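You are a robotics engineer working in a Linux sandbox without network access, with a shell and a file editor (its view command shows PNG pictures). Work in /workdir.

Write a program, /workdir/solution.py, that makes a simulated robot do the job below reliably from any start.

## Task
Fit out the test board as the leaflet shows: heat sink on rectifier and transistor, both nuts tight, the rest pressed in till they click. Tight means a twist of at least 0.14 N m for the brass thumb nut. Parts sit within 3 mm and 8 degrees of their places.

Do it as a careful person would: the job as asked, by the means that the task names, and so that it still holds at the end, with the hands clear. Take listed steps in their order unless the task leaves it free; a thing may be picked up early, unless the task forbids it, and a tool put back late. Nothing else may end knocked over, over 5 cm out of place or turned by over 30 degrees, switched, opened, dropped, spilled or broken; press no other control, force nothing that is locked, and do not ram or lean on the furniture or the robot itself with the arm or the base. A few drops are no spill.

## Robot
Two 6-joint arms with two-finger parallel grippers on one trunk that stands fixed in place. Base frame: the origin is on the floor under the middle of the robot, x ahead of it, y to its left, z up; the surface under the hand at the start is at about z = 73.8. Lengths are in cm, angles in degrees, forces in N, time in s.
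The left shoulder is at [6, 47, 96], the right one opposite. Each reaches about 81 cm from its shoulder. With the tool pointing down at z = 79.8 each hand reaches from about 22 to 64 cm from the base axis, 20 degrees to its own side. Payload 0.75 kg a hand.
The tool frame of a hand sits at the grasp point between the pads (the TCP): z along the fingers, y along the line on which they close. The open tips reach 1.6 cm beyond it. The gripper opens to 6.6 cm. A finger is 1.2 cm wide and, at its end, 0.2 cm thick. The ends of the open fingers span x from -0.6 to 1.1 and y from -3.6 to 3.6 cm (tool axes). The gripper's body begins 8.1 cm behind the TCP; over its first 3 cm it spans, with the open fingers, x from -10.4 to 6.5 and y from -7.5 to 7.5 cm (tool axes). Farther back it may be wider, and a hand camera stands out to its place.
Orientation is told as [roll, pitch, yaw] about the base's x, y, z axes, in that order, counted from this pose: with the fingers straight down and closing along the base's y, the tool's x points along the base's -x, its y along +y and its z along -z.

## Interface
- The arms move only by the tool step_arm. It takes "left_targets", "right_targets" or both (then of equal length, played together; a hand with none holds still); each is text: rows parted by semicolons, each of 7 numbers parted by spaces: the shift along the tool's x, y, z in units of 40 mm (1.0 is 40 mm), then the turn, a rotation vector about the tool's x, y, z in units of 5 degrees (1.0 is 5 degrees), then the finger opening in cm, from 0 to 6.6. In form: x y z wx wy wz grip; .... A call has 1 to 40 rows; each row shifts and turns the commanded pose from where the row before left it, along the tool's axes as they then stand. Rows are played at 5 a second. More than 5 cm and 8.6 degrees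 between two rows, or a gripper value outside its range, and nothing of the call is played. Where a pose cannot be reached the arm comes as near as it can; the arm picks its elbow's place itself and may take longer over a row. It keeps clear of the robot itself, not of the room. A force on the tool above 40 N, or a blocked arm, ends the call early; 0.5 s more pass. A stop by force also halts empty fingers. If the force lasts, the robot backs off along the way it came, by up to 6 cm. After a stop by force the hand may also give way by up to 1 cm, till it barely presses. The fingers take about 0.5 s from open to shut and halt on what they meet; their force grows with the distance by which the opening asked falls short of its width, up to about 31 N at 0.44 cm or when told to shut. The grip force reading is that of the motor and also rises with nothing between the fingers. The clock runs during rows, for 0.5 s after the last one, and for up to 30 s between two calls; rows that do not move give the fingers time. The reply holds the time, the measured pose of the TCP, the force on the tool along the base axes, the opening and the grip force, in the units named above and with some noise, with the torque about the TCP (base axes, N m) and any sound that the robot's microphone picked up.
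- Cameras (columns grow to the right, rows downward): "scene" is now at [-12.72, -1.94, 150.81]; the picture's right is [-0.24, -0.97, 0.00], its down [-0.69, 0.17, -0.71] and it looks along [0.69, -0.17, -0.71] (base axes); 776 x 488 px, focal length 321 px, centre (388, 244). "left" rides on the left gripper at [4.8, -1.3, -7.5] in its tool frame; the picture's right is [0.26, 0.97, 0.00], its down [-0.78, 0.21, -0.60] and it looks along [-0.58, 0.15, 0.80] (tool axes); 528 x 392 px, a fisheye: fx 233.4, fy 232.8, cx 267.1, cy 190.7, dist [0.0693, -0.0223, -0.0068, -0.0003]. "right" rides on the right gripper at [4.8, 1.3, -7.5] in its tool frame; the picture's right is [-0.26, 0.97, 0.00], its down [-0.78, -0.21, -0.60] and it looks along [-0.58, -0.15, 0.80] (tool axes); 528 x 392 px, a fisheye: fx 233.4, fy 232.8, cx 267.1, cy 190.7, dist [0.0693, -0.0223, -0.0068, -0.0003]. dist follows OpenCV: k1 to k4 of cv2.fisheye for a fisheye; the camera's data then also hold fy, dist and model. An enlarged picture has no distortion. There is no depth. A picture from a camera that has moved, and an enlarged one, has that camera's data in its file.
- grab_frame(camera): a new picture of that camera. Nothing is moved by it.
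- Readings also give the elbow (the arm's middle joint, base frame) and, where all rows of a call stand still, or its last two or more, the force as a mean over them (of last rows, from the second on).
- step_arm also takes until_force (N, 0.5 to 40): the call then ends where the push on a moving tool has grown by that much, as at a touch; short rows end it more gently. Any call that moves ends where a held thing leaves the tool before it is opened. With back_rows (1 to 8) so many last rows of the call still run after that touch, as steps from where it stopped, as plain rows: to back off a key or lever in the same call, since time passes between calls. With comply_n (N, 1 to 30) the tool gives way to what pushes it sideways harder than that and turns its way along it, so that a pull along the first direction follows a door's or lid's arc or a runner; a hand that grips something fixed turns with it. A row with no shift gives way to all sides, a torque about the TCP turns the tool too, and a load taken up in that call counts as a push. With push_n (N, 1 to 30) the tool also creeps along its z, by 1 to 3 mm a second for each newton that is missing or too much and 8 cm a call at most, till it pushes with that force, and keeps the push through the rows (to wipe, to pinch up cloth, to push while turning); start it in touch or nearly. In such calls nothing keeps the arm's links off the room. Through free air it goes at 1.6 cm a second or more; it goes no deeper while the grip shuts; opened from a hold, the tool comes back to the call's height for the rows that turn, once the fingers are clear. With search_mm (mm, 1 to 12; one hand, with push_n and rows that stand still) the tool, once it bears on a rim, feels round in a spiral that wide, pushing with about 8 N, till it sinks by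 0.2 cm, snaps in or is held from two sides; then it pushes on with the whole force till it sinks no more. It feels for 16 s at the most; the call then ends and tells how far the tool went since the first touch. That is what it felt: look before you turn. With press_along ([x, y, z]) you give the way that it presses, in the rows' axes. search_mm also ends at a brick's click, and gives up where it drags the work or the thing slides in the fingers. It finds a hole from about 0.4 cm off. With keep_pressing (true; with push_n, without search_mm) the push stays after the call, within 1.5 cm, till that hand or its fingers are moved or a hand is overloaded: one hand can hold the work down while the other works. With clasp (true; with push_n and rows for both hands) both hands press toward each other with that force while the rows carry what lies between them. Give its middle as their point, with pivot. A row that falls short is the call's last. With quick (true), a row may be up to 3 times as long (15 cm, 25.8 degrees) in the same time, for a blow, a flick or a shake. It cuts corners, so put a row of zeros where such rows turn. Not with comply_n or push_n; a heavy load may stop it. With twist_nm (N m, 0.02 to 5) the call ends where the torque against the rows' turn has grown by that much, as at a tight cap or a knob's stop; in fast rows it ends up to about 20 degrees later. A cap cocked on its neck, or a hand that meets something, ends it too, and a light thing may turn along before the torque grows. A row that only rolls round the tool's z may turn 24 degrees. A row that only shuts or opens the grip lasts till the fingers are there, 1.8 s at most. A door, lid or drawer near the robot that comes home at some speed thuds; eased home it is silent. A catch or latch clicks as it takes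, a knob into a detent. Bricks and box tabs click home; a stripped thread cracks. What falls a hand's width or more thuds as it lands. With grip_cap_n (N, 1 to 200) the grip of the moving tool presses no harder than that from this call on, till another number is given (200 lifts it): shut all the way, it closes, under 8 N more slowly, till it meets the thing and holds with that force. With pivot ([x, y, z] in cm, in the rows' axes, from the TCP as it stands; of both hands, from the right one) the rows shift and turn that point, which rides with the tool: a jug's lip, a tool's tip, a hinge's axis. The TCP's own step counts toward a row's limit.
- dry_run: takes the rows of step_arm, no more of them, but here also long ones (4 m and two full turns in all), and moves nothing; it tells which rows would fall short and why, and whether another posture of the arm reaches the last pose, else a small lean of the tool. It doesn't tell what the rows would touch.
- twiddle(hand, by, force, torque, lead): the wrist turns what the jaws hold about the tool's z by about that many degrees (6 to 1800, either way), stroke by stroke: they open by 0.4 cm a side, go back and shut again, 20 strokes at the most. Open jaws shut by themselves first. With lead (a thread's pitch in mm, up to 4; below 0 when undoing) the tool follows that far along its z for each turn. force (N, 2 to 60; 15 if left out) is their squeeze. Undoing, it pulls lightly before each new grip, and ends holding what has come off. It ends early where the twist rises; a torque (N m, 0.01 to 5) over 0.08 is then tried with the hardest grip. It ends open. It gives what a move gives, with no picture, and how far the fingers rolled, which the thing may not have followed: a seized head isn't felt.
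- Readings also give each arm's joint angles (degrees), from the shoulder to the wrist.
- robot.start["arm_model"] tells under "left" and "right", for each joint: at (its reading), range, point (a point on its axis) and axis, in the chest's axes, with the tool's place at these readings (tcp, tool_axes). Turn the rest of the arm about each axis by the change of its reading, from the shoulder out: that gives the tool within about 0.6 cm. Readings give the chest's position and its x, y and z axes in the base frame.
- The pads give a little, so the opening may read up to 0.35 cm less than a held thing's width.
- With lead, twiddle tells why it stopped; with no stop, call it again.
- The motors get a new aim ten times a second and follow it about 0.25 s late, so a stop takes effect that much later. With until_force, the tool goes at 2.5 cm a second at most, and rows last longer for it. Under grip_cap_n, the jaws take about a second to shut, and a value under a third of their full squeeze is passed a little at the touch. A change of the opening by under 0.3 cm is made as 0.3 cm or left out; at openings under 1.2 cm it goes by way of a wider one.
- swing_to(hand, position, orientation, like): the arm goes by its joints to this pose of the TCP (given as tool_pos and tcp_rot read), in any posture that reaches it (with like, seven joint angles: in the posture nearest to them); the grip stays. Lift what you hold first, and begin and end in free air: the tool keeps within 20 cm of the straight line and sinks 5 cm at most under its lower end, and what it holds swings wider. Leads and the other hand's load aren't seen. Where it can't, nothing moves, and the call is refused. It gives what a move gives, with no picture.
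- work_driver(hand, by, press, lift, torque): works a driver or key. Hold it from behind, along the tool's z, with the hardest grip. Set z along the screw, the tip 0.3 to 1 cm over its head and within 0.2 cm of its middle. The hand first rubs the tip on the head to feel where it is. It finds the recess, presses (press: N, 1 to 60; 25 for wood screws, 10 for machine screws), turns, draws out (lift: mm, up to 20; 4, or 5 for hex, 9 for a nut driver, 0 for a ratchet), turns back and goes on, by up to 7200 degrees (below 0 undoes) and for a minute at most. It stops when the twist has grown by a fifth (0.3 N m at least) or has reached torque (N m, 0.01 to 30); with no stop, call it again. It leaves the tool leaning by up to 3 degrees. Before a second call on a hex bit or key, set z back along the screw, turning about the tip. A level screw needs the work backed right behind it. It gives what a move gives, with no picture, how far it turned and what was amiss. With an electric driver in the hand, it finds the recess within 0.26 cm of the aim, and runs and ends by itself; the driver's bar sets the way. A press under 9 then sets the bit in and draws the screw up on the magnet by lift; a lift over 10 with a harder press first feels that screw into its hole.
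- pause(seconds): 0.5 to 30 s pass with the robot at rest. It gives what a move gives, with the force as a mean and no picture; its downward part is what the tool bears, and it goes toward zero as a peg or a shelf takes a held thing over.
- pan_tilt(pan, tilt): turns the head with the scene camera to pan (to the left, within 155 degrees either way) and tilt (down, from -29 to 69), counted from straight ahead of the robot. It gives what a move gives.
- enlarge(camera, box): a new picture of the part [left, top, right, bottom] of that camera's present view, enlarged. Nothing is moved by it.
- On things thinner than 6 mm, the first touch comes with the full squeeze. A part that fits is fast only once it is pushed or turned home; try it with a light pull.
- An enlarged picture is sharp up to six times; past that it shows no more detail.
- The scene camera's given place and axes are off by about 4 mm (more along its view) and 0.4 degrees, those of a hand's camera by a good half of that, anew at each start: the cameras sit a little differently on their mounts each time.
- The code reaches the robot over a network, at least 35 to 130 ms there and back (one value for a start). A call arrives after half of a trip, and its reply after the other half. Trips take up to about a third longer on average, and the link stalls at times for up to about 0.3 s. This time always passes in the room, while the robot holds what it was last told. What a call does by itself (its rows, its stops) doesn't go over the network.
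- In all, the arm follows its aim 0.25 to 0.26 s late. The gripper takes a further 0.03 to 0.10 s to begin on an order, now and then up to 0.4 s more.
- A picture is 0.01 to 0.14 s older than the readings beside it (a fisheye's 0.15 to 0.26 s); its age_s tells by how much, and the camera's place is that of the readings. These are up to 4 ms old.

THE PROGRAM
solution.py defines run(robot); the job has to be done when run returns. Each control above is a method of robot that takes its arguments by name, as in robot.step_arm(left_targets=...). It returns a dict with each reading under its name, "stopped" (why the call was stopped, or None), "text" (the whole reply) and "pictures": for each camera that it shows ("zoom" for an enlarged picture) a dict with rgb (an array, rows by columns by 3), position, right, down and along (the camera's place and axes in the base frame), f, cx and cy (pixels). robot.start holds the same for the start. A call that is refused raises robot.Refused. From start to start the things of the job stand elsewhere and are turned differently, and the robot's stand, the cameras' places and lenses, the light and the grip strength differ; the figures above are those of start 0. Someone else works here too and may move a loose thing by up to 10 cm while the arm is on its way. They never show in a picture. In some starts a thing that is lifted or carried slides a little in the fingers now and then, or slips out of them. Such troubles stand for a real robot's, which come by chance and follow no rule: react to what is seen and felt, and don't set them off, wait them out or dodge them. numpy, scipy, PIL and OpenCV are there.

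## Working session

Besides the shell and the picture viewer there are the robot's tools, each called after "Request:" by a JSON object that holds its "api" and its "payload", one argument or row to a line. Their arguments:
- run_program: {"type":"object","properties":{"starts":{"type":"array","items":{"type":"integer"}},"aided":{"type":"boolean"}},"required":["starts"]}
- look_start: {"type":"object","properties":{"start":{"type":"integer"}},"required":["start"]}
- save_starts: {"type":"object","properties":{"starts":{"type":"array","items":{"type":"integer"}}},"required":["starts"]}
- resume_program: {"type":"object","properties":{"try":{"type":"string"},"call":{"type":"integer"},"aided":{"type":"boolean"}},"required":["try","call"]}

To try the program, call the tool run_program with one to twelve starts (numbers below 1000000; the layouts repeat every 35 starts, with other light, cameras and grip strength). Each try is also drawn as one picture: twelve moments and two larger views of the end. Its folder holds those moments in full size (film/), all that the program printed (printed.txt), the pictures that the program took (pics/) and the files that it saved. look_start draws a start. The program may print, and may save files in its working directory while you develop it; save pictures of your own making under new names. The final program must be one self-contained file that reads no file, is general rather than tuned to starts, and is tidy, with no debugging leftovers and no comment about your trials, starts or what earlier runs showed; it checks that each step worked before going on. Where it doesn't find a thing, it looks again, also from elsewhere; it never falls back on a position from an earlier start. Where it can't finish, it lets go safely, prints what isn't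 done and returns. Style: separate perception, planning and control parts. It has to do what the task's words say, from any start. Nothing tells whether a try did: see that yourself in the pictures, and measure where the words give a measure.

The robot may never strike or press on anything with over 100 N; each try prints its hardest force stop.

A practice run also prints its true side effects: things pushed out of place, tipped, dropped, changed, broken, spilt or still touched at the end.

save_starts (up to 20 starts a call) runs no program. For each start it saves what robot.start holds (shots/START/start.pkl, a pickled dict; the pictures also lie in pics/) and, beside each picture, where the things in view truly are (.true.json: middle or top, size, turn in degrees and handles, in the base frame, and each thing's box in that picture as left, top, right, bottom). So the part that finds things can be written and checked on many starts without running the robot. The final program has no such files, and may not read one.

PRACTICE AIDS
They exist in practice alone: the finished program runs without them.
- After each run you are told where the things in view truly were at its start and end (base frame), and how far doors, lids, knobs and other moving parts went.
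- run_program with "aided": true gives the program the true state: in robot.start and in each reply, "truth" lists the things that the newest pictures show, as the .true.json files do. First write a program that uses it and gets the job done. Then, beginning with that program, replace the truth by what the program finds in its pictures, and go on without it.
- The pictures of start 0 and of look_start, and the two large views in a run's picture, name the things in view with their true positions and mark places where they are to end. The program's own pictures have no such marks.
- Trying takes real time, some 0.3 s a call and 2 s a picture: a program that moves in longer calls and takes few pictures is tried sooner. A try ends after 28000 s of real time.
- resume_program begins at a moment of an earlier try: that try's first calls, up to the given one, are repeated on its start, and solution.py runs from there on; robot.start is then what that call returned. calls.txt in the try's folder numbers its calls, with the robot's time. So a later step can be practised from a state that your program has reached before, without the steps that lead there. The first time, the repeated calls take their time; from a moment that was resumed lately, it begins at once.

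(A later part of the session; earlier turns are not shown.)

```bash
cd /workdir && ls -la . src dev runs | head -100 && wc -l src/*.py dev/*.py
```

```text
.:
total 96
drwxr-xr-x  9 agent agent  4096 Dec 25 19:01 .
drwxr-xr-x 22 root  root   4096 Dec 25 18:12 ..
drwxr-xr-x  2 agent agent  4096 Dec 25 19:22 __pycache__
drwxr-xr-x  2 agent agent  4096 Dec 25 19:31 dev
drwxr-xr-x  2 agent agent  4096 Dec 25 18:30 pics
drwxr-xr-x 24 agent agent  4096 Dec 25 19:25 runs
drwxr-xr-x 22 agent agent  4096 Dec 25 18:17 shots
-rw-r--r--  1 agent agent 60145 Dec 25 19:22 solution.py
drwxr-xr-x  2 agent agent  4096 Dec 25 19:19 src
drwxr-xr-x  3 agent agent  4096 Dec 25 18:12 start0

dev:
total 288
drwxr-xr-x 2 agent agent  4096 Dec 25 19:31 .
drwxr-xr-x 9 agent agent  4096 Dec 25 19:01 ..
-rw-r--r-- 1 agent agent  2242 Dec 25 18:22 base0.py
-rw-r--r-- 1 agent agent 25741 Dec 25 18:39 bfit.pkl
-rw-r--r-- 1 agent agent  1687 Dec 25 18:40 board.pkl
-rw-r--r-- 1 agent agent  3082 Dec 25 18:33 devarm.py
-rw-r--r-- 1 agent agent  1302 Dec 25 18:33 e1.py
-rw-r--r-- 1 agent agent  1839 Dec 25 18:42 e2.py
-rw-r--r-- 1 agent agent  1037 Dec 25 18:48 e3.py
-rw-r--r-- 1 agent agent   598 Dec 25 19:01 e4.py
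-rw-r--r-- 1 agent agent   871 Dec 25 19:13 e5.py
-rw-r--r-- 1 agent agent  1717 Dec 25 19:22 e6.py
-rw-r--r-- 1 agent agent  6324 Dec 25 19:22 harness.py
-rw-r--r-- 1 agent agent  2552 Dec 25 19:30 lib.py
-rwxr-xr-x 1 agent agent   105 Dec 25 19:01 mk.sh
-rw-r--r-- 1 agent agent   416 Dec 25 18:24 mont.py
-rw-r--r-- 1 agent agent 94026 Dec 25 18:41 obs.pkl
-rw-r--r-- 1 agent agent 36351 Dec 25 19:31 partfits.pkl
-rw-r--r-- 1 agent agent  1267 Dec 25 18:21 q1.py
-rw-r--r-- 1 agent agent  1279 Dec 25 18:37 q2.py
-rw-r--r-- 1 agent agent  2994 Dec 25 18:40 q3.py
-rw-r--r-- 1 agent agent  1968 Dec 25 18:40 q4.py
-rw-r--r-- 1 agent agent  1347 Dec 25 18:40 q5.py
-rw-r--r-- 1 agent agent  2204 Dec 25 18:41 q6.py
-rw-r--r-- 1 agent agent  1470 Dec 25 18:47 q7.py
-rw-r--r-- 1 agent agent  1522 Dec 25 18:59 r1.py
-rw-r--r-- 1 agent agent   379 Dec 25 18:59 r2.py
-rw-r--r-- 1 agent agent  1264 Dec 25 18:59 r3.py
-rw-r--r-- 1 agent agent   802 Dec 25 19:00 r4.py
-rw-r--r-- 1 agent agent  1521 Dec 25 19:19 r5.py
-rw-r--r-- 1 agent agent  1560 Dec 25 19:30 r6.py
-rw-r--r-- 1 agent agent  2743 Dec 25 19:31 r7.py
-rw-r--r-- 1 agent agent   601 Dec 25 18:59 rig0.pkl
-rw-r--r-- 1 agent agent   601 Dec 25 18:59 rig12.pkl
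-rw-r--r-- 1 agent agent   601 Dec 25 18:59 rig5.pkl

runs:
total 96
drwxr-xr-x 24 agent agent 4096 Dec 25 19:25 .
drwxr-xr-x  9 agent agent 4096 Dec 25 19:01 ..
drwxr-xr-x  3 agent agent 4096 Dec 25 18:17 002_start1
drwxr-xr-x  4 agent agent 4096 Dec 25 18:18 003_start0
drwxr-xr-x  4 agent agent 4096 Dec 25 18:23 004_start0
drwxr-xr-x  4 agent agent 4096 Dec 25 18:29 005_start0
drwxr-xr-x  4 agent agent 4096 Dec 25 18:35 006_start0
drwxr-xr-x  4 agent agent 4096 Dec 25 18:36 006_start12
drwxr-xr-x  4 agent agent 4096 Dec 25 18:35 006_start5
drwxr-xr-x  4 agent agent 4096 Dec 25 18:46 007_start0
drwxr-xr-x  4 agent agent 4096 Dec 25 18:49 008_start0
drwxr-xr-x  4 agent agent 4096 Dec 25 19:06 009_start5
drwxr-xr-x  3 agent agent 4096 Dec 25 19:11 010_start5
drwxr-xr-x  3 agent agent 4096 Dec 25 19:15 011_start5
drwxr-xr-x  4 agent agent 4096 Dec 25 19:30 012_start0
drwxr-xr-x  4 agent agent 4096 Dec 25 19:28 012_start1
drwxr-xr-x  4 agent agent 4096 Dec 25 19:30 012_start10
drwxr-xr-x  4 agent agent 4096 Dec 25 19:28 012_start11
drwxr-xr-x  4 agent agent 4096 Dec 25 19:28 012_start14
drwxr-xr-x  4 agent agent 4096 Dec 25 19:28 012_start16
drwxr-xr-x  4 agent agent 4096 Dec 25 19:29 012_start2
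drwxr-xr-x  4 agent agent 4096 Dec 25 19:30 012_start3
drwxr-xr-x  4 agent agent 4096 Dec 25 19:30 012_start7
drwxr-xr-x  4 agent agent 4096 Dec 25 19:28 012_start8

src:
total 76
drwxr-xr-x 2 agent agent 4096 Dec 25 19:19 .
drwxr-xr-x 9 agent agent 4096 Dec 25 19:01 ..
-rw-r--r-- 1 agent agent 2336 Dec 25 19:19 a_geom.py
-rw-r--r-- 1 agent agent 5863 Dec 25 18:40 b_shape.py
-rw-r--r-- 1 agent agent 8855 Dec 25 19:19 c_models.py
-rw-r--r-- 1 agent agent 8187 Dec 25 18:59 d_view.py
-rw-r--r-- 1 agent agent 5469 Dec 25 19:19 e_kin.py
-rw-r--r-- 1 agent agent 6323 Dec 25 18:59 f_rig.py
-rw-r--r-- 1 agent agent 9688 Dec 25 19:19 h_plan.py
-rw-r--r-- 1 agent agent 5383 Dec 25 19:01 j_arm.py
   88 src/a_geom.py
  116 src/b_shape.py
  187 src/c_models.py
  151 src/d_view.py
  104 src/e_kin.py
  122 src/f_rig.py
  178 src/h_plan.py
  103 src/j_arm.py
   39 dev/base0.py
   50 dev/devarm.py
   25 dev/e1.py
   39 dev/e2.py
   17 dev/e3.py
   13 dev/e4.py
   20 dev/e5.py
   25 dev/e6.py
   93 dev/harness.py
   38 dev/lib.py
    9 dev/mont.py
   22 dev/q1.py
   23 dev/q2.py
   44 dev/q3.py
   29 dev/q4.py
   21 dev/q5.py
   35 dev/q6.py
   25 dev/q7.py
   24 dev/r1.py
    4 dev/r2.py
   21 dev/r3.py
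   16 dev/r4.py
   25 dev/r5.py
   24 dev/r6.py
   49 dev/r7.py
 1779 total
```

```bash
cd /workdir && cat src/a_geom.py src/b_shape.py src/c_models.py
```

```text
"""Fits out the test board: finds the parts, plans grasps and regrasps, and builds it step by step.

Lengths are in cm and angles in degrees unless a name says otherwise; poses are 4x4 matrices.
"""
import itertools
import math

import cv2
import numpy as np
from scipy.spatial import ConvexHull
from scipy.spatial.transform import Rotation

# =============================================================================================
# Geometry
# =============================================================================================

UP = np.array([0.0, 0.0, 1.0])


def turn(axis, angle):
    """Rotation matrix about 'x', 'y' or 'z'."""
    c, s = math.cos(math.radians(angle)), math.sin(math.radians(angle))
    if axis == "x":
        return np.array([[1, 0, 0], [0, c, -s], [0, s, c]])
    if axis == "y":
        return np.array([[c, 0, s], [0, 1, 0], [-s, 0, c]])
    return np.array([[c, -s, 0], [s, c, 0], [0, 0, 1]])


def pose(rot=None, at=(0.0, 0.0, 0.0)):
    out = np.eye(4)
    if rot is not None:
        out[:3, :3] = rot
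    out[:3, 3] = at
    return out


def inverse(T):
    return pose(T[:3, :3].T, -T[:3, :3].T @ T[:3, 3])


def apply(T, points):
    return np.asarray(points, float) @ T[:3, :3].T + T[:3, 3]


def apply_each(poses, points):
    """The same points under each of many poses."""
    return points @ poses[..., :3, :3].swapaxes(-1, -2) + poses[..., None, :3, 3]


def shifted(T, by):
    return pose(T[:3, :3], T[:3, 3] + by)


def from_rotvec(vec):
    return Rotation.from_rotvec(vec, degrees=True).as_matrix()


def to_rotvec(rot):
    return Rotation.from_matrix(rot).as_rotvec(degrees=True)


def nudged(T, step):
    """T shifted by step[:3] and turned about its own origin by step[3:], both in outer axes."""
    return pose(from_rotvec(step[3:]) @ T[:3, :3], T[:3, 3] + step[:3])


def difference(goal, T):
    """The step with which nudged(T, step) equals goal."""
    return np.r_[goal[:3, 3] - T[:3, 3], to_rotvec(goal[:3, :3] @ T[:3, :3].T)]


def norm(v):
    return float(np.linalg.norm(v))


def unit(v):
    v = np.asarray(v, float)
    return v / np.maximum(np.linalg.norm(v, axis=-1, keepdims=True), 1e-9)


def angle_between(a, b):
    return math.degrees(math.acos(np.clip(unit(a) @ unit(b), -1, 1)))


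def wrapped(angle):
    return (angle + 180.0) % 360.0 - 180.0


# =============================================================================================
# Models: convex solids and shapes made of them
# =============================================================================================

RIDGE, HOLLOW, GRADED = 0, 1, 2


class Solid:
    """A convex body, given by its corners. Edges between nearly level faces count as smooth."""

    def __init__(self, corners, colour=None, radius=0.0):
        self.corners = np.asarray(corners, float)
        self.colour, self.radius = colour, radius
        self.hull = ConvexHull(self.corners)
        _, first = np.unique(np.round(self.hull.equations, 4) + 0.0, axis=0, return_index=True)
        self.planes = self.hull.equations[np.sort(first)]
        self.middle = self.corners.mean(0)
        self.reach = float(np.linalg.norm(self.corners - self.middle, axis=1).max())

    def edges(self):
        """Ends and face normals of each edge."""
        hull, found = self.hull, []
        for i, neighbours in enumerate(hull.neighbors):
            for k, j in enumerate(neighbours):
                n1, n2 = hull.equations[i, :3], hull.equations[j, :3]
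                if j > i and n1 @ n2 < 0.9999:
                    a, b = self.corners[np.delete(hull.simplices[i], k)]
                    found.append((a, b, n1, n2))
        return found

    def depth(self, points):
        """Distance of points outside the solid (a lower bound); negative inside."""
        return (points @ self.planes[:, :3].T + self.planes[:, 3]).max(-1)

    def hides(self, points, eye, shrink=0.01):
        """Which points the solid hides from the eye."""
        rays = eye - points
        along = np.clip(((self.middle - points) * rays).sum(1) / (rays * rays).sum(1), 0, 1)
        near = np.flatnonzero(np.linalg.norm(points + rays * along[:, None] - self.middle, axis=1) < self.reach)
        hidden = np.zeros(len(points), bool)
        if len(near):
            out = points[near] @ self.planes[:, :3].T + self.planes[:, 3] + shrink
            rate = rays[near] @ self.planes[:, :3].T
            cross = -out / np.where(np.abs(rate) < 1e-9, 1e-9, rate)
            enter = np.where(rate <= -1e-9, cross, 0.0).max(1)
            leave = np.where(rate > -1e-9, cross, 1.0).min(1)
            hidden[near] = np.maximum(enter, 0.0) < np.minimum(leave, 1.0)
        return hidden


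def block(size, at=(0, 0, 0), colour=None, radius=0.0):
    signs = np.array(list(itertools.product((-0.5, 0.5), repeat=3)))
    return Solid(signs * size + at, colour, radius)


def circle(diameter, count=32):
    angles = (np.arange(count) + 0.5) * 2 * np.pi / count
    return np.c_[np.cos(angles), np.sin(angles), np.zeros(count)] * diameter / 2


def drum(diameter, height, at=(0, 0, 0), colour=None, axis="z", radius=0.0):
    ring = circle(diameter)
    corners = np.vstack([ring - UP * height / 2, ring + UP * height / 2])
    return Solid((corners if axis == "z" else corners[:, [0, 2, 1]]) + at, colour, radius)


class Shape:
    """Solids that move together, with points spread along their edges for matching with pictures.

    Further lines may be given, each by its ends, its two face normals and its kind: RIDGE or
    HOLLOW, plus GRADED if its first face is always the redder or lighter side in a picture.
    """

    def __init__(self, solids, lines=(), spacing=0.12):
        self.solids = list(solids)
        edges = [(*edge, RIDGE, solid.radius) for solid in self.solids for edge in solid.edges()]
        columns = []
        for a, b, n1, n2, kind, radius in edges + [(*line, 0.0) for line in lines]:
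            a, b = np.asarray(a, float), np.asarray(b, float)
            length, tangent = norm(b - a), unit(b - a)
            trim = min(radius, length / 4) if length > 0.5 else 0.0
            count = max(1, round((length - 2 * trim) / spacing))
            smooth = np.dot(n1, n2) > 0.95
            radius = 0.0 if smooth else radius
            inset = radius * (np.add(n1, n2)) / (1 + np.dot(n1, n2))
            for share in (np.arange(count) + 0.5) / count:
                columns.append(np.r_[a + tangent * (trim + share * (length - 2 * trim)) - inset, tangent, n1, n2,
                                     radius, smooth, kind, length / count])
        table = np.array(columns)
        for solid in self.solids:
            table = table[solid.depth(table[:, :3]) > -0.012 - 1.01 * table[:, 12]]
        self.points, self.tangents, self.first, self.second = (table[:, i:i + 3] for i in (0, 3, 6, 9))
        self.radii, self.lengths = table[:, 12], table[:, 15]
        kinds = table[:, 14].astype(int)
        self.smooth, self.hollow, self.graded = table[:, 13] > 0, kinds & HOLLOW > 0, kinds & GRADED > 0

    def seen_from(self, eye):
        """Index, place, outward direction and outline flag of the edge points that an eye sees."""
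        rays = unit(eye - self.points)
        one, two = (self.first * rays).sum(1), (self.second * rays).sum(1)
        outline = ((one > 0) != (two > 0)) & ~self.hollow
        crease = (np.minimum(one, two) > 0.12) & ~self.smooth
        index = np.flatnonzero(outline | crease)
        outline = outline[index]
        middle = unit(self.first[index] + self.second[index])
        across = unit(np.cross(self.tangents[index], rays[index]))
        away = np.where(outline[:, None] & ~self.graded[index, None], middle, self.second[index] - self.first[index])
        away[self.hollow[index]] *= -1
        across *= np.where((across * away).sum(1) < 0, -1.0, 1.0)[:, None]
        points = self.points[index] + np.where(outline[:, None], across, middle) * self.radii[index, None]
        keep = np.ones(len(index), bool)
        for solid in self.solids:
            keep[keep] = ~solid.hides(points[keep], eye, 0.015 + 0.6 * solid.radius)
        return index[keep], points[keep], across[keep], outline[keep]



# =============================================================================================
# Models: the gripper, the parts and the board
# =============================================================================================

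TIP = np.array([0.28, 0.0, 1.6])
TIP_HALF_WIDTH = 0.44
FULL_OPENING = 6.6


def prism(sections):
    """Solid through rectangles, each given as (z, x from, x to, y from, y to)."""
    return Solid([(x, y, z) for z, x0, x1, y0, y1 in sections for x in (x0, x1) for y in (y0, y1)])


def finger(side):
    """A shut finger in the tool frame: blade, knuckle and carriage."""
    end, waist = (1.6, -0.16, 0.72, 0.0, 0.18), (-4.1, -2.4, 2.0, 0.5, 2.4)
    pieces = ([end, waist], [waist, (-5.2, -2.9, 3.1, 0.6, 2.6), (-6.5, -2.9, 3.1, 0.7, 2.6)],
              [(-6.5, -2.1, 2.1, 0.7, 2.6), (-8.3, -2.1, 2.1, 0.7, 2.6)])
    return [prism([(z, x0, x1, side * y0, side * y1) for z, x0, x1, y0, y1 in piece]) for piece in pieces]


FINGERS = {side: finger(side) for side in (-1, 1)}
PALM = [prism([(-8.1, -2.2, 2.2, -7.6, 7.6), (-11.0, -2.2, 2.2, -7.6, 7.6)]),
        prism([(-11.0, -3.0, 3.0, -3.0, 3.0), (-23.0, -3.0, 3.0, -3.0, 3.0)]),
        prism([(-9.5, -10.4, -5.0, -2.4, 2.4), (-11.7, -11.3, -2.0, -2.4, 2.4), (-14.0, -8.5, -2.0, -2.4, 2.4)])]
LENS = prism([(-7.0, 4.6, 5.8, -2.3, 2.3), (-8.2, 2.0, 6.6, -2.6, 2.6), (-9.4, 2.0, 6.0, -2.6, 2.6)])

BLACK, SILVER, GREY, BROWN = (45, 45, 45), (200, 200, 195), (165, 165, 160), (135, 65, 30)
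BRASS, ORANGE, COPPER, YELLOW = (190, 135, 35), (230, 125, 40), (200, 130, 45), (245, 205, 40)
PURPLE, BLUE, TEAL, RED = (125, 55, 155), (50, 95, 180), (40, 150, 135), (215, 50, 40)


class Kind:
    """A kind of part, with its origin in the middle of its foot, z up and x along its length.

    folds tells how many turns about z leave it the same (0: any). Each grip gives the height at
    which two opposite spots can be pinched, the x and y of one of them, and how much it is shunned.
    """

    def __init__(self, name, size, solids, folds, grips):
        self.name, self.size, self.solids, self.folds, self.grips = name, np.array(size, float), solids, folds, grips
        self.shape = Shape(solids)
        self.corners = np.vstack([solid.corners for solid in solids])
        self.middle = UP * size[2] / 2
        count = folds or 24
        self.alike = np.array([pose(turn("z", 360 * i / count)) for i in range(count)])


def box_grips(height, length, width):
    """Grips on a box's faces, and on opposite upright edges."""
    x, y = length / 2, width / 2
    return [(height, x, 0.0, 0.0), (height, 0.0, y, 0.0), (height, x - 0.03, y - 0.03, 1.2),
            (height, x - 0.03, 0.03 - y, 1.2)]


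def box_kind(name, size, colour, height, folds=2):
    return Kind(name, size, [block(size, UP * size[2] / 2, colour, 0.08)], folds, box_grips(height, *size[:2]))


def can_kind(name, diameter, height, colour, grip_height):
    return Kind(name, (diameter, diameter, height), [drum(diameter, height, UP * height / 2, colour, radius=0.05)], 0,
                [(grip_height, diameter / 2, 0.0, 0.0)])


KINDS = {kind.name: kind for kind in (
    box_kind("rectifier", (2.8, 2.8, 1.2), BROWN, 0.8, 4),
    box_kind("transistor", (3.6, 2.4, 1.2), BLACK, 0.8),
    Kind("heat sink", (13.4, 3.6, 2.5), [block((13.4, 3.6, 0.3), UP * 0.15, SILVER),
                                         block((5.0, 3.6, 2.2), UP * 1.4, GREY)], 2, box_grips(1.3, 5.0, 3.6)),
    can_kind("nut", 2.1, 1.2, BRASS, 0.6),
    Kind("transformer", (2.4, 2.2, 2.6), [block((2.4, 2.2, 0.7), UP * 0.35, BLACK),
                                          block((2.4, 0.8, 1.9), UP * 1.65, BLACK),
                                          block((1.5, 2.0, 1.3), UP * 1.55, ORANGE, 0.25)], 2,
         [(1.6, 1.2, 0.0, 0.0), (1.55, 0.0, 1.0, 0.1)]),
    box_kind("grey capacitor", (3.6, 2.2, 3.0), GREY, 1.7),
    box_kind("black capacitor", (3.6, 1.6, 2.6), BLACK, 1.55),
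    Kind("choke", (3.2, 2.0, 3.8), [block((3.2, 2.0, 0.7), UP * 0.35, BLACK),
                                    drum(3.0, 1.5, UP * 2.3, COPPER, "y", 0.15)], 2,
         [(2.3, 1.5, 0.0, 0.0), (3.0, 0.0, 0.75, 0.3)] + box_grips(2.3, 3.0, 1.5)[2:]),
    can_kind("purple can", 1.3, 2.1, PURPLE, 1.3),
    can_kind("blue can", 1.6, 2.6, BLUE, 1.5),
    box_kind("relay", (2.1, 1.7, 2.0), TEAL, 1.3),
    box_kind("yellow capacitor", (2.6, 1.3, 2.1), YELLOW, 1.3),
    can_kind("buzzer", 1.5, 1.5, BLACK, 1.05),
    Kind("control card", (4.4, 1.0, 3.4), [block((4.4, 1.0, 0.7), UP * 0.35, BLUE),
                                           block((4.4, 0.3, 2.7), UP * 2.05, BLUE),
                                           block((2.2, 0.2, 0.8), (0, -0.25, 2.0), BLACK)], 1,
         [(1.25, 2.2, 0.0, 0.0), (2.7, 0.0, 0.15, 0.3)]),
    box_kind("fuse carrier", (3.0, 1.2, 1.8), RED, 1.2),
)}

# The leaflet's steps in their order: the kind of part, its place on the board, and how it is fixed.
LAID, SCREWED, CLICKED = "laid", "screwed", "clicked"
LEAFLET = (
    ("rectifier", (-5.56, 5.86, 0.0), LAID),
    ("transistor", (-1.16, 5.86, 0.0), LAID),
    ("heat sink", (-3.16, 5.86, 1.2), LAID),
    ("nut", (-8.76, 5.86, 1.5), SCREWED),
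    ("nut", (2.44, 5.86, 1.5), SCREWED),
    ("transformer", (8.05, 1.08, 0.0), CLICKED),
    ("grey capacitor", (2.84, 1.08, 0.0), CLICKED),
    ("black capacitor", (-2.57, 1.08, 0.0), CLICKED),
    ("black capacitor", (-7.78, 1.08, 0.0), CLICKED),
    ("choke", (7.85, 5.86, 0.0), CLICKED),
    ("purple can", (8.26, -2.92, 0.0), CLICKED),
    ("blue can", (4.55, -2.92, 0.0), CLICKED),
    ("blue can", (0.84, -2.92, 0.0), CLICKED),
    ("relay", (-3.58, -2.92, 0.0), CLICKED),
    ("yellow capacitor", (-8.19, -2.92, 0.0), CLICKED),
    ("buzzer", (5.86, -6.33, 0.0), CLICKED),
    ("control card", (-1.17, -6.33, 0.0), CLICKED),
    ("fuse carrier", (-7.80, -6.33, 0.0), CLICKED),
)
TABLE_HEIGHT = 73.8
BOARD_HEIGHT = 75.8
BOARD_FRAME = (23.6, 19.1)
WALL, STUD_DIAMETER, STUD_HEIGHT = 0.3, 0.5, 2.4


class Place:
    """Where a part belongs, in the board's frame: x to the right, y to the back, z up from its face."""

    def __init__(self, name, at, fixing):
        self.kind, self.at, self.fixing = KINDS[name], np.array(at), fixing
        self.wall_height = 0.0 if at[2] else 0.35 if fixing == LAID else 0.58
        self.part = None
        self.done = False

    def rim(self, out, height):
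        """Corners of the part's outline, widened by out, at a height over the board."""
        size = self.kind.size
        if self.kind.folds == 0:
            corners = circle(size[0] + 2 * out, 24)
        else:
            corners = np.array([[-1, -1, 0], [1, -1, 0], [1, 1, 0], [-1, 1, 0]]) * (size / 2 + out)
        return corners + self.at + UP * height

    def wall_lines(self):
        """Outer top edges of the socket's white wall."""
        corners = self.rim(WALL, self.wall_height)
        return [(a, b, UP, unit(np.cross(b - a, UP)), GRADED) for a, b in zip(corners, np.roll(corners, -1, 0))]

    def wall(self):
        return Solid(np.vstack([self.rim(WALL, 0.0), self.rim(WALL, self.wall_height)]))


SOCKETS = [place for place in itertools.starmap(Place, LEAFLET) if place.wall_height]
BOARD_SHAPE = Shape([], [line for place in SOCKETS for line in place.wall_lines()], 0.2)


class Part:
    """A part that was seen, and its pose when last seen."""

    def __init__(self, kind, T):
        self.kind, self.pose = kind, T

    @property
    def centre(self):
        return apply(self.pose, self.kind.middle)


def resting_poses(kind):
    """The ways a part can rest on a level top at z = 0 with its middle over the origin, lowest first."""
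    hull = Solid(kind.corners)
    ways = {}
    for down in (-UP, (0, 1, 0), (0, -1, 0), UP, (1, 0, 0), (-1, 0, 0)):
        towards = hull.planes[:, :3] @ down
        facing = hull.planes[towards > 0.9]
        normal = facing[np.argmax((facing[:, :3] @ kind.middle + facing[:, 3]) / (facing[:, :3] @ down)), :3]
        normal = np.array(down, float) if kind.folds == 0 else normal
        if any(angle_between(T[:3, :3] @ normal, other) < 10 for other in ways for T in kind.alike):
            continue
        rot = Rotation.align_vectors([-UP], [normal])[0].as_matrix()
        middle = rot @ kind.middle
        ways[tuple(normal)] = pose(rot, (-middle[0], -middle[1], -(kind.corners @ rot[2]).min()))
    return sorted(ways.values(), key=lambda T: round(apply(T, kind.middle)[2], 1))


RESTS = {kind: resting_poses(kind) for kind in KINDS.values()}
STUDS = [np.array(at) * (1, 1, 0) for name, at, _ in LEAFLET if name == "nut"]
BOARD_BODIES = ([block((*BOARD_FRAME, 2.0), -UP)] + [place.wall() for place in SOCKETS]
                + [drum(STUD_DIAMETER, STUD_HEIGHT, at + UP * STUD_HEIGHT / 2) for at in STUDS])
DECK_FRONT, DECK_HEIGHT = 19.0, 86.0
CLUTTER_BEHIND, CLUTTER_HEIGHT = 15.0, 104.0
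```

```bash
cd /workdir && cat src/d_view.py src/e_kin.py src/f_rig.py
```

```text
# =============================================================================================
# Perception: pictures, and fitting a shape's edges to them
# =============================================================================================

def sample(image, pixels):
    """Interpolated colours at an array of (column, row) places."""
    flat = np.asarray(pixels, np.float32).reshape(-1, 2)
    count = len(flat)
    flat = np.vstack([flat, np.zeros((-count % 256 + 256 * (count == 0), 2), np.float32)]).reshape(-1, 256, 2)
    values = cv2.remap(image, flat, None, cv2.INTER_LINEAR, borderMode=cv2.BORDER_REPLICATE)
    return values.reshape(-1, *image.shape[2:])[:count].reshape(*np.shape(pixels)[:-1], *image.shape[2:])


def camera_pose(picture):
    left, _, right = np.linalg.svd(np.column_stack([picture[k] for k in ("right", "down", "along")]))
    return pose(left @ right, picture["position"])


class View:
    """A picture with its lens and the camera's pose, and the bodies known to stand in its way.

    reading is what the robot told of that pose: joint angles for a hand, the pose itself for the head.
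    """

    def __init__(self, picture, camera="scene", reading=None):
        self.image = cv2.GaussianBlur(picture["rgb"].astype(np.float32), (0, 0), 0.7)
        self.pose = camera_pose(picture)
        self.camera, self.reading = camera, self.pose if reading is None else reading
        self.focal = np.array([picture["f"], picture.get("fy", picture["f"])], float)
        self.centre = np.array([picture["cx"], picture["cy"]], float) - 0.5
        self.bend = np.array(picture["dist"], float) if picture.get("model") == "fisheye" else None
        self.size = np.array(self.image.shape[1::-1])
        self.blockers = []

    @property
    def eye(self):
        return self.pose[:3, 3]

    def project(self, points):
        local = (np.asarray(points, float) - self.eye) @ self.pose[:3, :3]
        if self.bend is None:
            return self.centre + self.focal * local[..., :2] / np.maximum(local[..., 2:], 1e-3)
        off = np.maximum(np.linalg.norm(local[..., :2], axis=-1, keepdims=True), 1e-9)
        angle = np.minimum(np.arctan2(off, local[..., 2:]), 1.45)
        angle = angle * np.polyval(np.r_[self.bend[::-1], 1.0], angle ** 2)
        return self.centre + self.focal * local[..., :2] / off * angle

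    def shows(self, points, border=3):
        """Which points fall inside the picture with no known body in front."""
        points = np.atleast_2d(points)
        pixels = self.project(points)
        inside = ((pixels > border) & (pixels < self.size - 1 - border)).all(1)
        inside &= unit(points - self.eye) @ self.pose[:3, 2] > (0.2 if self.bend is None else 0.6)
        for T, solids, grow in self.blockers:
            back = inverse(T)
            local, eye = apply(back, points), apply(back, self.eye)
            for solid in solids:
                inside[inside] = ~solid.hides(local[inside], eye, -grow)
        return inside


class EdgeSearch:
    """Colour steps found across the edges that a shape, at a given pose, would show in a view."""

    def __init__(self, view, shape, T, reach):
        index, points, across, outline = shape.seen_from(apply(inverse(T), view.eye))
        world = apply(T, points)
        keep = view.shows(world) if len(world) else np.zeros(0, bool)
        self.view, self.index, self.points, self.outline = view, index[keep], points[keep], outline[keep]
        world, across = world[keep], across[keep] @ T[:3, :3].T
        self.pixels = view.project(world)
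        along = (view.project(world + 0.01 * shape.tangents[self.index] @ T[:3, :3].T) - self.pixels) / 0.01
        outward = (view.project(world + 0.01 * across) - self.pixels) / 0.01
        self.normals = unit(along)[:, ::-1] * [1, -1]
        self.scale = (self.normals * outward).sum(1)
        self.normals *= np.where(self.scale < 0, -1.0, 1.0)[:, None]
        self.scale = np.maximum(np.abs(self.scale), 1.0)
        self.lengths = shape.lengths[self.index] * np.linalg.norm(along, axis=1) / self.scale
        self.stride = np.maximum(0.7, self.scale * reach / 18)
        self.offsets = np.arange(-21, 22) * self.stride[:, None]
        line = self.pixels[:, None] + self.offsets[..., None] * self.normals[:, None]
        side = unit(along)[:, None] * np.clip(0.04 * self.scale, 0.8, 3.0)[:, None, None]
        self.colours = sum(sample(view.image, line + k * side) for k in (-1, 0, 1)) / 3
        tones = np.log(self.colours + 25.0)
        steps = np.zeros_like(tones)
        steps[:, 2:-2] = (tones[:, :-4] + 2 * tones[:, 1:-3] - 2 * tones[:, 3:-1] - tones[:, 4:]) / 3
        self.strength = np.linalg.norm(steps, axis=2)
        graded = shape.graded[self.index]
        drop = np.zeros_like(self.strength)
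        drop[:, 1:-1] = (self.colours[:, :-2, 0] - self.colours[:, 2:, 0]) / 160
        self.strength[graded] = np.maximum(drop[graded], 0)

    def nearest(self, reach):
        """For each point the offset (pixels) of the likeliest step, and how clear it is (0 to 1)."""
        s = self.strength
        peak = np.zeros_like(s, bool)
        peak[:, 3:-3] = (s[:, 3:-3] >= s[:, 2:-4]) & (s[:, 3:-3] > s[:, 4:-2])
        width = np.maximum(self.scale * reach * 0.6, 1.0)[:, None]
        merit = peak * s / (s + 0.15) * np.exp(-0.5 * (self.offsets / width) ** 2)
        rows, best = np.arange(len(s)), np.clip(merit.argmax(1), 1, s.shape[1] - 2)
        a, b, c = s[rows, best - 1], s[rows, best], s[rows, best + 1]
        fraction = np.clip(0.5 * (a - c) / np.minimum(a - 2 * b + c, -1e-6), -0.5, 0.5)
        clear = (merit[rows, best] > 0) * b ** 2 / (b ** 2 + 0.06 ** 2)
        return self.offsets[rows, best] + fraction * self.stride, clear


class Fit:
    """A pose fitted to pictures: support is the share of the visible edge length that was found."""

    def __init__(self, T, support=0.0, length=0.0, information=None):
        self.pose, self.support, self.length = T, support, length
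        self.information = np.zeros((6, 6)) if information is None else information


def fit_shape(views, shape, T, spread, reaches=(0.3, 0.2, 0.12, 0.08, 0.05, 0.05), expected=None):
    """Moves a shape till its edges lie on colour steps.

    spread holds the six standard deviations (cm, degrees) by which the pose may differ from the
    expected one; reaches are the widths searched, round by round.
    """
    expected = T if expected is None else expected
    prior = np.diag(1.0 / np.asarray(spread, float) ** 2)
    result = Fit(T)
    for reach in reaches:
        found = []
        for view in views:
            search = EdgeSearch(view, shape, T, reach)
            offset, clear = search.nearest(reach)
            found.append((search, search.pixels + offset[:, None] * search.normals, clear))
        length = sum(search.lengths.sum() for search, _, _ in found)
        if length < 0.5:
            return Fit(T)
        for _ in range(3):
            information, pull, support = np.zeros((6, 6)), np.zeros(6), 0.0
            for search, targets, clear in found:
                world = apply(T, search.points)
                pixels = search.view.project(world)
                miss = ((targets - pixels) * search.normals).sum(1) / search.scale
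                slope = np.column_stack([((search.view.project(world + 0.01 * axis) - pixels) * search.normals).sum(1)
                                         for axis in np.eye(3)]) / (0.01 * search.scale[:, None])
                rows = np.hstack([slope, np.radians(np.cross(world - T[:3, 3], slope))])
                noise = np.maximum(0.012, 0.35 / search.scale)
                trust = clear * search.lengths / (1 + (miss / np.maximum(reach / 3, 1.5 * noise)) ** 2) ** 2
                information += rows.T @ (rows * (trust / noise ** 2)[:, None])
                pull += rows.T @ (trust / noise ** 2 * miss)
                support += (clear * search.lengths * (np.abs(miss) < np.maximum(0.045, 3 * noise))).sum()
            T = nudged(T, np.linalg.solve(information + prior, pull + prior @ difference(expected, T)))
        result = Fit(T, support / length, length, information)
    return result


# =============================================================================================
# Planning: arm kinematics
# =============================================================================================

HANDS = ("left", "right")
TOOL_DOWN = np.diag([-1.0, 1.0, -1.0])


def tool_pose(position, roll_pitch_yaw):
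    return pose(Rotation.from_euler("xyz", roll_pitch_yaw, degrees=True).as_matrix() @ TOOL_DOWN, position)


class Chain:
    """One arm: waist, shoulder, elbow, forearm roll, wrist pitch and wrist roll.

    Joint angles are counted as they are read; zeros holds what the true angles have more.
    """

    def __init__(self, model, chest):
        self.zeros = np.zeros(6)
        points = np.array(model["point"])
        self.shoulder = points[1] + chest
        self.sense = model["axis"][0][2]
        self.upper = norm(points[3] - points[1])
        self.fore = norm(points[5] - points[3])
        self.hand = norm(np.array(model["tcp"]) - points[5])
        elbow = points[3] - points[1]
        azimuth = math.radians(self.sense * model["at"][0])
        outward = elbow[0] * math.cos(azimuth) + elbow[1] * math.sin(azimuth)
        self.crank = math.degrees(math.atan2(outward, elbow[2])) - model["at"][1]
        self.low, self.high = np.delete(np.array(model["range"], float), 2, axis=0).T
        self.low[2:5], self.high[3] = (self.crank + 4.0, -150.0, 8.0), 150.0

    def frames(self, q):
        """Tool pose, and a point and the axis of each joint."""
        s, q = self.sense, q + self.zeros
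        waist = turn("z", s * q[0])
        elbow = self.shoulder + self.upper * (waist @ turn("y", q[1] + self.crank))[:, 2]
        fore = waist @ turn("y", q[1] + q[2])
        wrist = elbow + self.fore * fore[:, 2]
        rolled = fore @ turn("z", s * q[3])
        rot = rolled @ turn("y", q[4]) @ turn("z", s * q[5])
        points = np.array([self.shoulder, self.shoulder, elbow, wrist, wrist, wrist])
        axes = np.array([s * UP, waist[:, 1], waist[:, 1], s * fore[:, 2], rolled[:, 1], s * rot[:, 2]])
        return pose(rot, wrist + self.hand * rot[:, 2]), points, axes

    def forward(self, q):
        return self.frames(q)[0]

    def jacobian(self, q, point=None):
        """Shift (cm) of a point on the tool and turn (degrees) per degree of each joint."""
        T, points, axes = self.frames(q)
        point = T[:3, 3] if point is None else point
        return np.vstack([np.radians(np.cross(axes, point - points)).T, axes.T])

    def posture(self, T):
        """Joint angles for tool poses, with the wrist bent down and whatever the limits; nan if too far."""
        x, y, z = np.moveaxis(T[..., :3, 3] - self.hand * T[..., :3, 2] - self.shoulder, -1, 0)
        bend = (x * x + y * y + z * z - self.upper ** 2 - self.fore ** 2) / (2 * self.upper * self.fore)
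        bend = np.arccos(np.where(np.abs(bend) < 1, bend, np.nan))
        upper = np.arctan2(np.hypot(x, y), z) - np.arctan2(self.fore * np.sin(bend),
                                                           self.upper + self.fore * np.cos(bend))
        azimuth = np.arctan2(y, x)
        ca, sa, cf, sf = (f(angle)[..., None] for angle in (azimuth, upper + bend) for f in (np.cos, np.sin))
        outward = ca * T[..., 0, :3] + sa * T[..., 1, :3]
        sideways = ca * T[..., 1, :3] - sa * T[..., 0, :3]
        under, ahead = cf * outward - sf * T[..., 2, :3], sf * outward + cf * T[..., 2, :3]
        s, crank = self.sense, math.radians(self.crank)
        q = np.stack([s * azimuth, upper - crank, bend + crank, s * np.arctan2(sideways[..., 2], under[..., 2]),
                      np.arccos(np.clip(ahead[..., 2], -1, 1)), s * np.arctan2(ahead[..., 1], -ahead[..., 0])], -1)
        return wrapped(np.degrees(q) - self.zeros)

    def room(self, q):
        """Degrees from the nearest joint limit; far below zero where there is no posture."""
        return np.nan_to_num(np.minimum(q - self.low, self.high - q).min(-1), nan=-99.0)

    def solve(self, T, room=0.0):
        """Joint angles at least so far within the limits; None if there are none."""
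        q = self.posture(T)
        return q if self.room(q) >= room else None

    def joints(self, T, rounded):
        """Joint angles from a reading of the tool's pose and the coarser readings of the joints."""
        weights = 1 / np.array([0.01, 0.01, 0.01, 0.04, 0.04, 0.04])
        rows = np.vstack([self.jacobian(rounded) * weights[:, None], np.eye(6) / 0.05])
        miss = np.r_[difference(T, self.forward(rounded)) * weights, np.zeros(6)]
        return rounded + np.linalg.lstsq(rows, miss, rcond=None)[0]

    def torques(self, q, force, point):
        """What the joints must give (N m) for a point of the tool to push with a force."""
        return np.degrees(self.jacobian(q, point)[:3]).T @ force / 100

    def weight(self, q):
        """Torque (N m) of the arm's own weight about each joint."""
        T, points, axes = self.frames(q)
        elbow, wrist = points[2], points[3]
        masses = ((0.79, 2, 0.3 * self.shoulder + 0.7 * elbow), (0.73, 3, 0.38 * elbow + 0.62 * wrist),
                  (0.12, 5, wrist + 4.7 * T[:3, 2]), (0.6, 6, wrist + 10.5 * T[:3, 2] - 2.4 * T[:3, 0]))
        torque = np.zeros(6)
        for mass, joints, centre in masses:
            lever = centre - points[:joints]
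            torque[:joints] += 0.0981 * mass * (axes[:joints, 1] * lever[:, 0] - axes[:joints, 0] * lever[:, 1])
        return torque


# =============================================================================================
# Perception: calibration of arms and cameras against the board
# =============================================================================================

def read_joints(reply, hand):
    return np.delete(np.array(reply[hand + "_joint angles"], float), 2)


def read_tool(reply, hand):
    return tool_pose(reply[hand + "_tool_pos"], reply[hand + "_tcp_rot"])


class Rig:
    """The board's pose and the errors of joint zeros and camera mounts that explain all views of it."""

    SLOTS = {"board": slice(0, 6), "scene": slice(6, 12), "left": slice(12, 18), "right": slice(18, 24)}
    ZEROS = {"left": slice(24, 30), "right": slice(30, 36)}
    SPREAD = np.r_[5, 5, 0.02, 0.02, 0.02, 5, [0.3] * 3, [0.3] * 3, [0.15, 0.15, 0.15, 0.2, 0.2, 0.2] * 2,
                   [1.0, 0.6, 0.7, 3.0, 3.0, 3.0] * 2]
    SLACK = np.array([0.04, 0.05, 0.06, 0.15, 0.15, 0.3])

    def __init__(self, start):
        chest = np.array(start["chest position"], float)
        self.nominal = {hand: Chain(start["arm_model"][hand], chest) for hand in HANDS}
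        self.chains = {hand: Chain(start["arm_model"][hand], chest) for hand in HANDS}
        self.mounts = {}
        for hand, chain in self.nominal.items():
            q = chain.joints(read_tool(start, hand), read_joints(start, hand))
            self.mounts[hand] = inverse(chain.forward(q)) @ camera_pose(start["pictures"][hand])
        self.errors = np.zeros(36)
        self.first_guess = None
        self.sightings = []

    @property
    def board(self):
        return nudged(self.first_guess, self.errors[self.SLOTS["board"]])

    def mount(self, hand):
        return nudged(self.mounts[hand], self.errors[self.SLOTS[hand]])

    def camera(self, name, reading):
        """True pose of a camera."""
        if name == "scene":
            return reading @ nudged(np.eye(4), self.errors[self.SLOTS["scene"]])
        return self.chains[name].forward(reading) @ self.mount(name)

    def view(self, picture, name, rounded=None):
        """A picture as a view from where the camera truly is; rounded are the arm's last joint readings."""
        reading = None
        if name != "scene":
            chain = self.nominal[name]
            tool = camera_pose(picture) @ inverse(self.mounts[name])
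            reading = chain.joints(tool, chain.joints(tool, rounded))
        view = View(picture, name, reading)
        view.pose = self.camera(name, view.reading)
        return view

    def add(self, view, fit):
        """Takes in a fit of the board to a view."""
        spread = np.linalg.inv(0.15 * fit.information + np.eye(6) * 1e-3)
        spread += np.diag([0.015, 0.015, 0.015, 0.06, 0.06, 0.04]) ** 2
        if view.camera != "scene":
            slack = self.chains[view.camera].jacobian(view.reading, fit.pose[:3, 3]) * self.SLACK
            spread += slack @ slack.T
        whiten = np.linalg.inv(np.linalg.cholesky(spread))
        self.sightings.append((view.camera, view.reading, inverse(view.pose) @ fit.pose, whiten))

    def misfit(self, sighting):
        """Whitened disagreement of a sighting with the estimate, and its change with each error."""
        name, reading, relative, whiten = sighting
        camera = self.camera(name, reading)
        seen = camera @ relative
        slope = np.zeros((6, 36))
        slope[:, self.SLOTS["board"]] = -np.eye(6)
        axes = reading[:3, :3] if name == "scene" else self.chains[name].forward(reading)[:3, :3]
        swing = np.radians(np.cross(axes.T, seen[:3, 3] - camera[:3, 3])).T
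        slope[:, self.SLOTS[name]] = np.block([[axes, swing], [np.zeros((3, 3)), axes]])
        if name != "scene":
            slope[:, self.ZEROS[name]] = self.chains[name].jacobian(reading, seen[:3, 3])
        return whiten @ difference(seen, self.board), whiten @ slope

    def solve(self, rounds=4):
        """Updates the estimate; sightings that disagree with the rest count for little."""
        for count in range(rounds):
            normal, pull = np.diag(self.SPREAD ** -2.0), -self.errors / self.SPREAD ** 2
            for miss, slope in map(self.misfit, self.sightings):
                trust = 1.0 if count == 0 and len(self.sightings) < 12 else 1 / (1 + miss @ miss / 30)
                normal += trust * slope.T @ slope
                pull -= trust * slope.T @ miss
            self.errors += np.linalg.solve(normal, pull)
            for hand in HANDS:
                self.chains[hand].zeros = self.errors[self.ZEROS[hand]]


def rectified(view, T, size, scale):
    """What a view shows of the plane z = 0 of a frame, around its origin, and where it shows it."""
    xs, ys = np.meshgrid(*[(np.arange(round(length * scale)) - round(length * scale) / 2) / scale for length in size])
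    points = apply(T, np.stack([xs, ys, np.zeros_like(xs)], -1))
    shown = view.shows(points[::4, ::4].reshape(-1, 3)).reshape(points[::4, ::4].shape[:2])
    return sample(view.image, view.project(points)), cv2.resize(shown.astype(np.float32), xs.shape[::-1])


def search_board(view, T, leeway, angles):
    """Slides and turns the pattern of white socket walls on green to where it best matches a view."""
    scale, size = 8, np.array([24.0, 20.0])
    image, shown = rectified(view, shifted(T, UP * 0.5), size + 2 * np.asarray(leeway), scale)
    red, green, blue = np.ascontiguousarray(image.transpose(2, 0, 1))
    thin = np.clip(cv2.morphologyEx(red, cv2.MORPH_TOPHAT, np.ones((7, 7))) / 100, 0, 1)
    walls = thin * shown * cv2.dilate(((green > 1.3 * red) & (green > 1.1 * blue)).astype(np.uint8), np.ones((7, 7)))
    walls = cv2.GaussianBlur(walls, (0, 0), 1.5) - cv2.GaussianBlur(walls, (0, 0), 6)
    best = None
    for angle in angles:
        pattern = np.zeros((size[::-1] * scale).astype(int), np.float32)
        for place in SOCKETS:
            corners = (place.rim(0.17, 0.0) @ turn("z", angle).T)[:, :2] + size / 2
            cv2.polylines(pattern, [np.int32(corners * scale * 16)], True, 1, 2, cv2.LINE_8, 4)
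        _, score, _, at = cv2.minMaxLoc(cv2.matchTemplate(walls, pattern, cv2.TM_CCORR))
        if best is None or score > best[0]:
            best = score, angle, np.array(at) / scale - leeway
    return T @ pose(turn("z", best[1]), (*best[2], 0.0))
```

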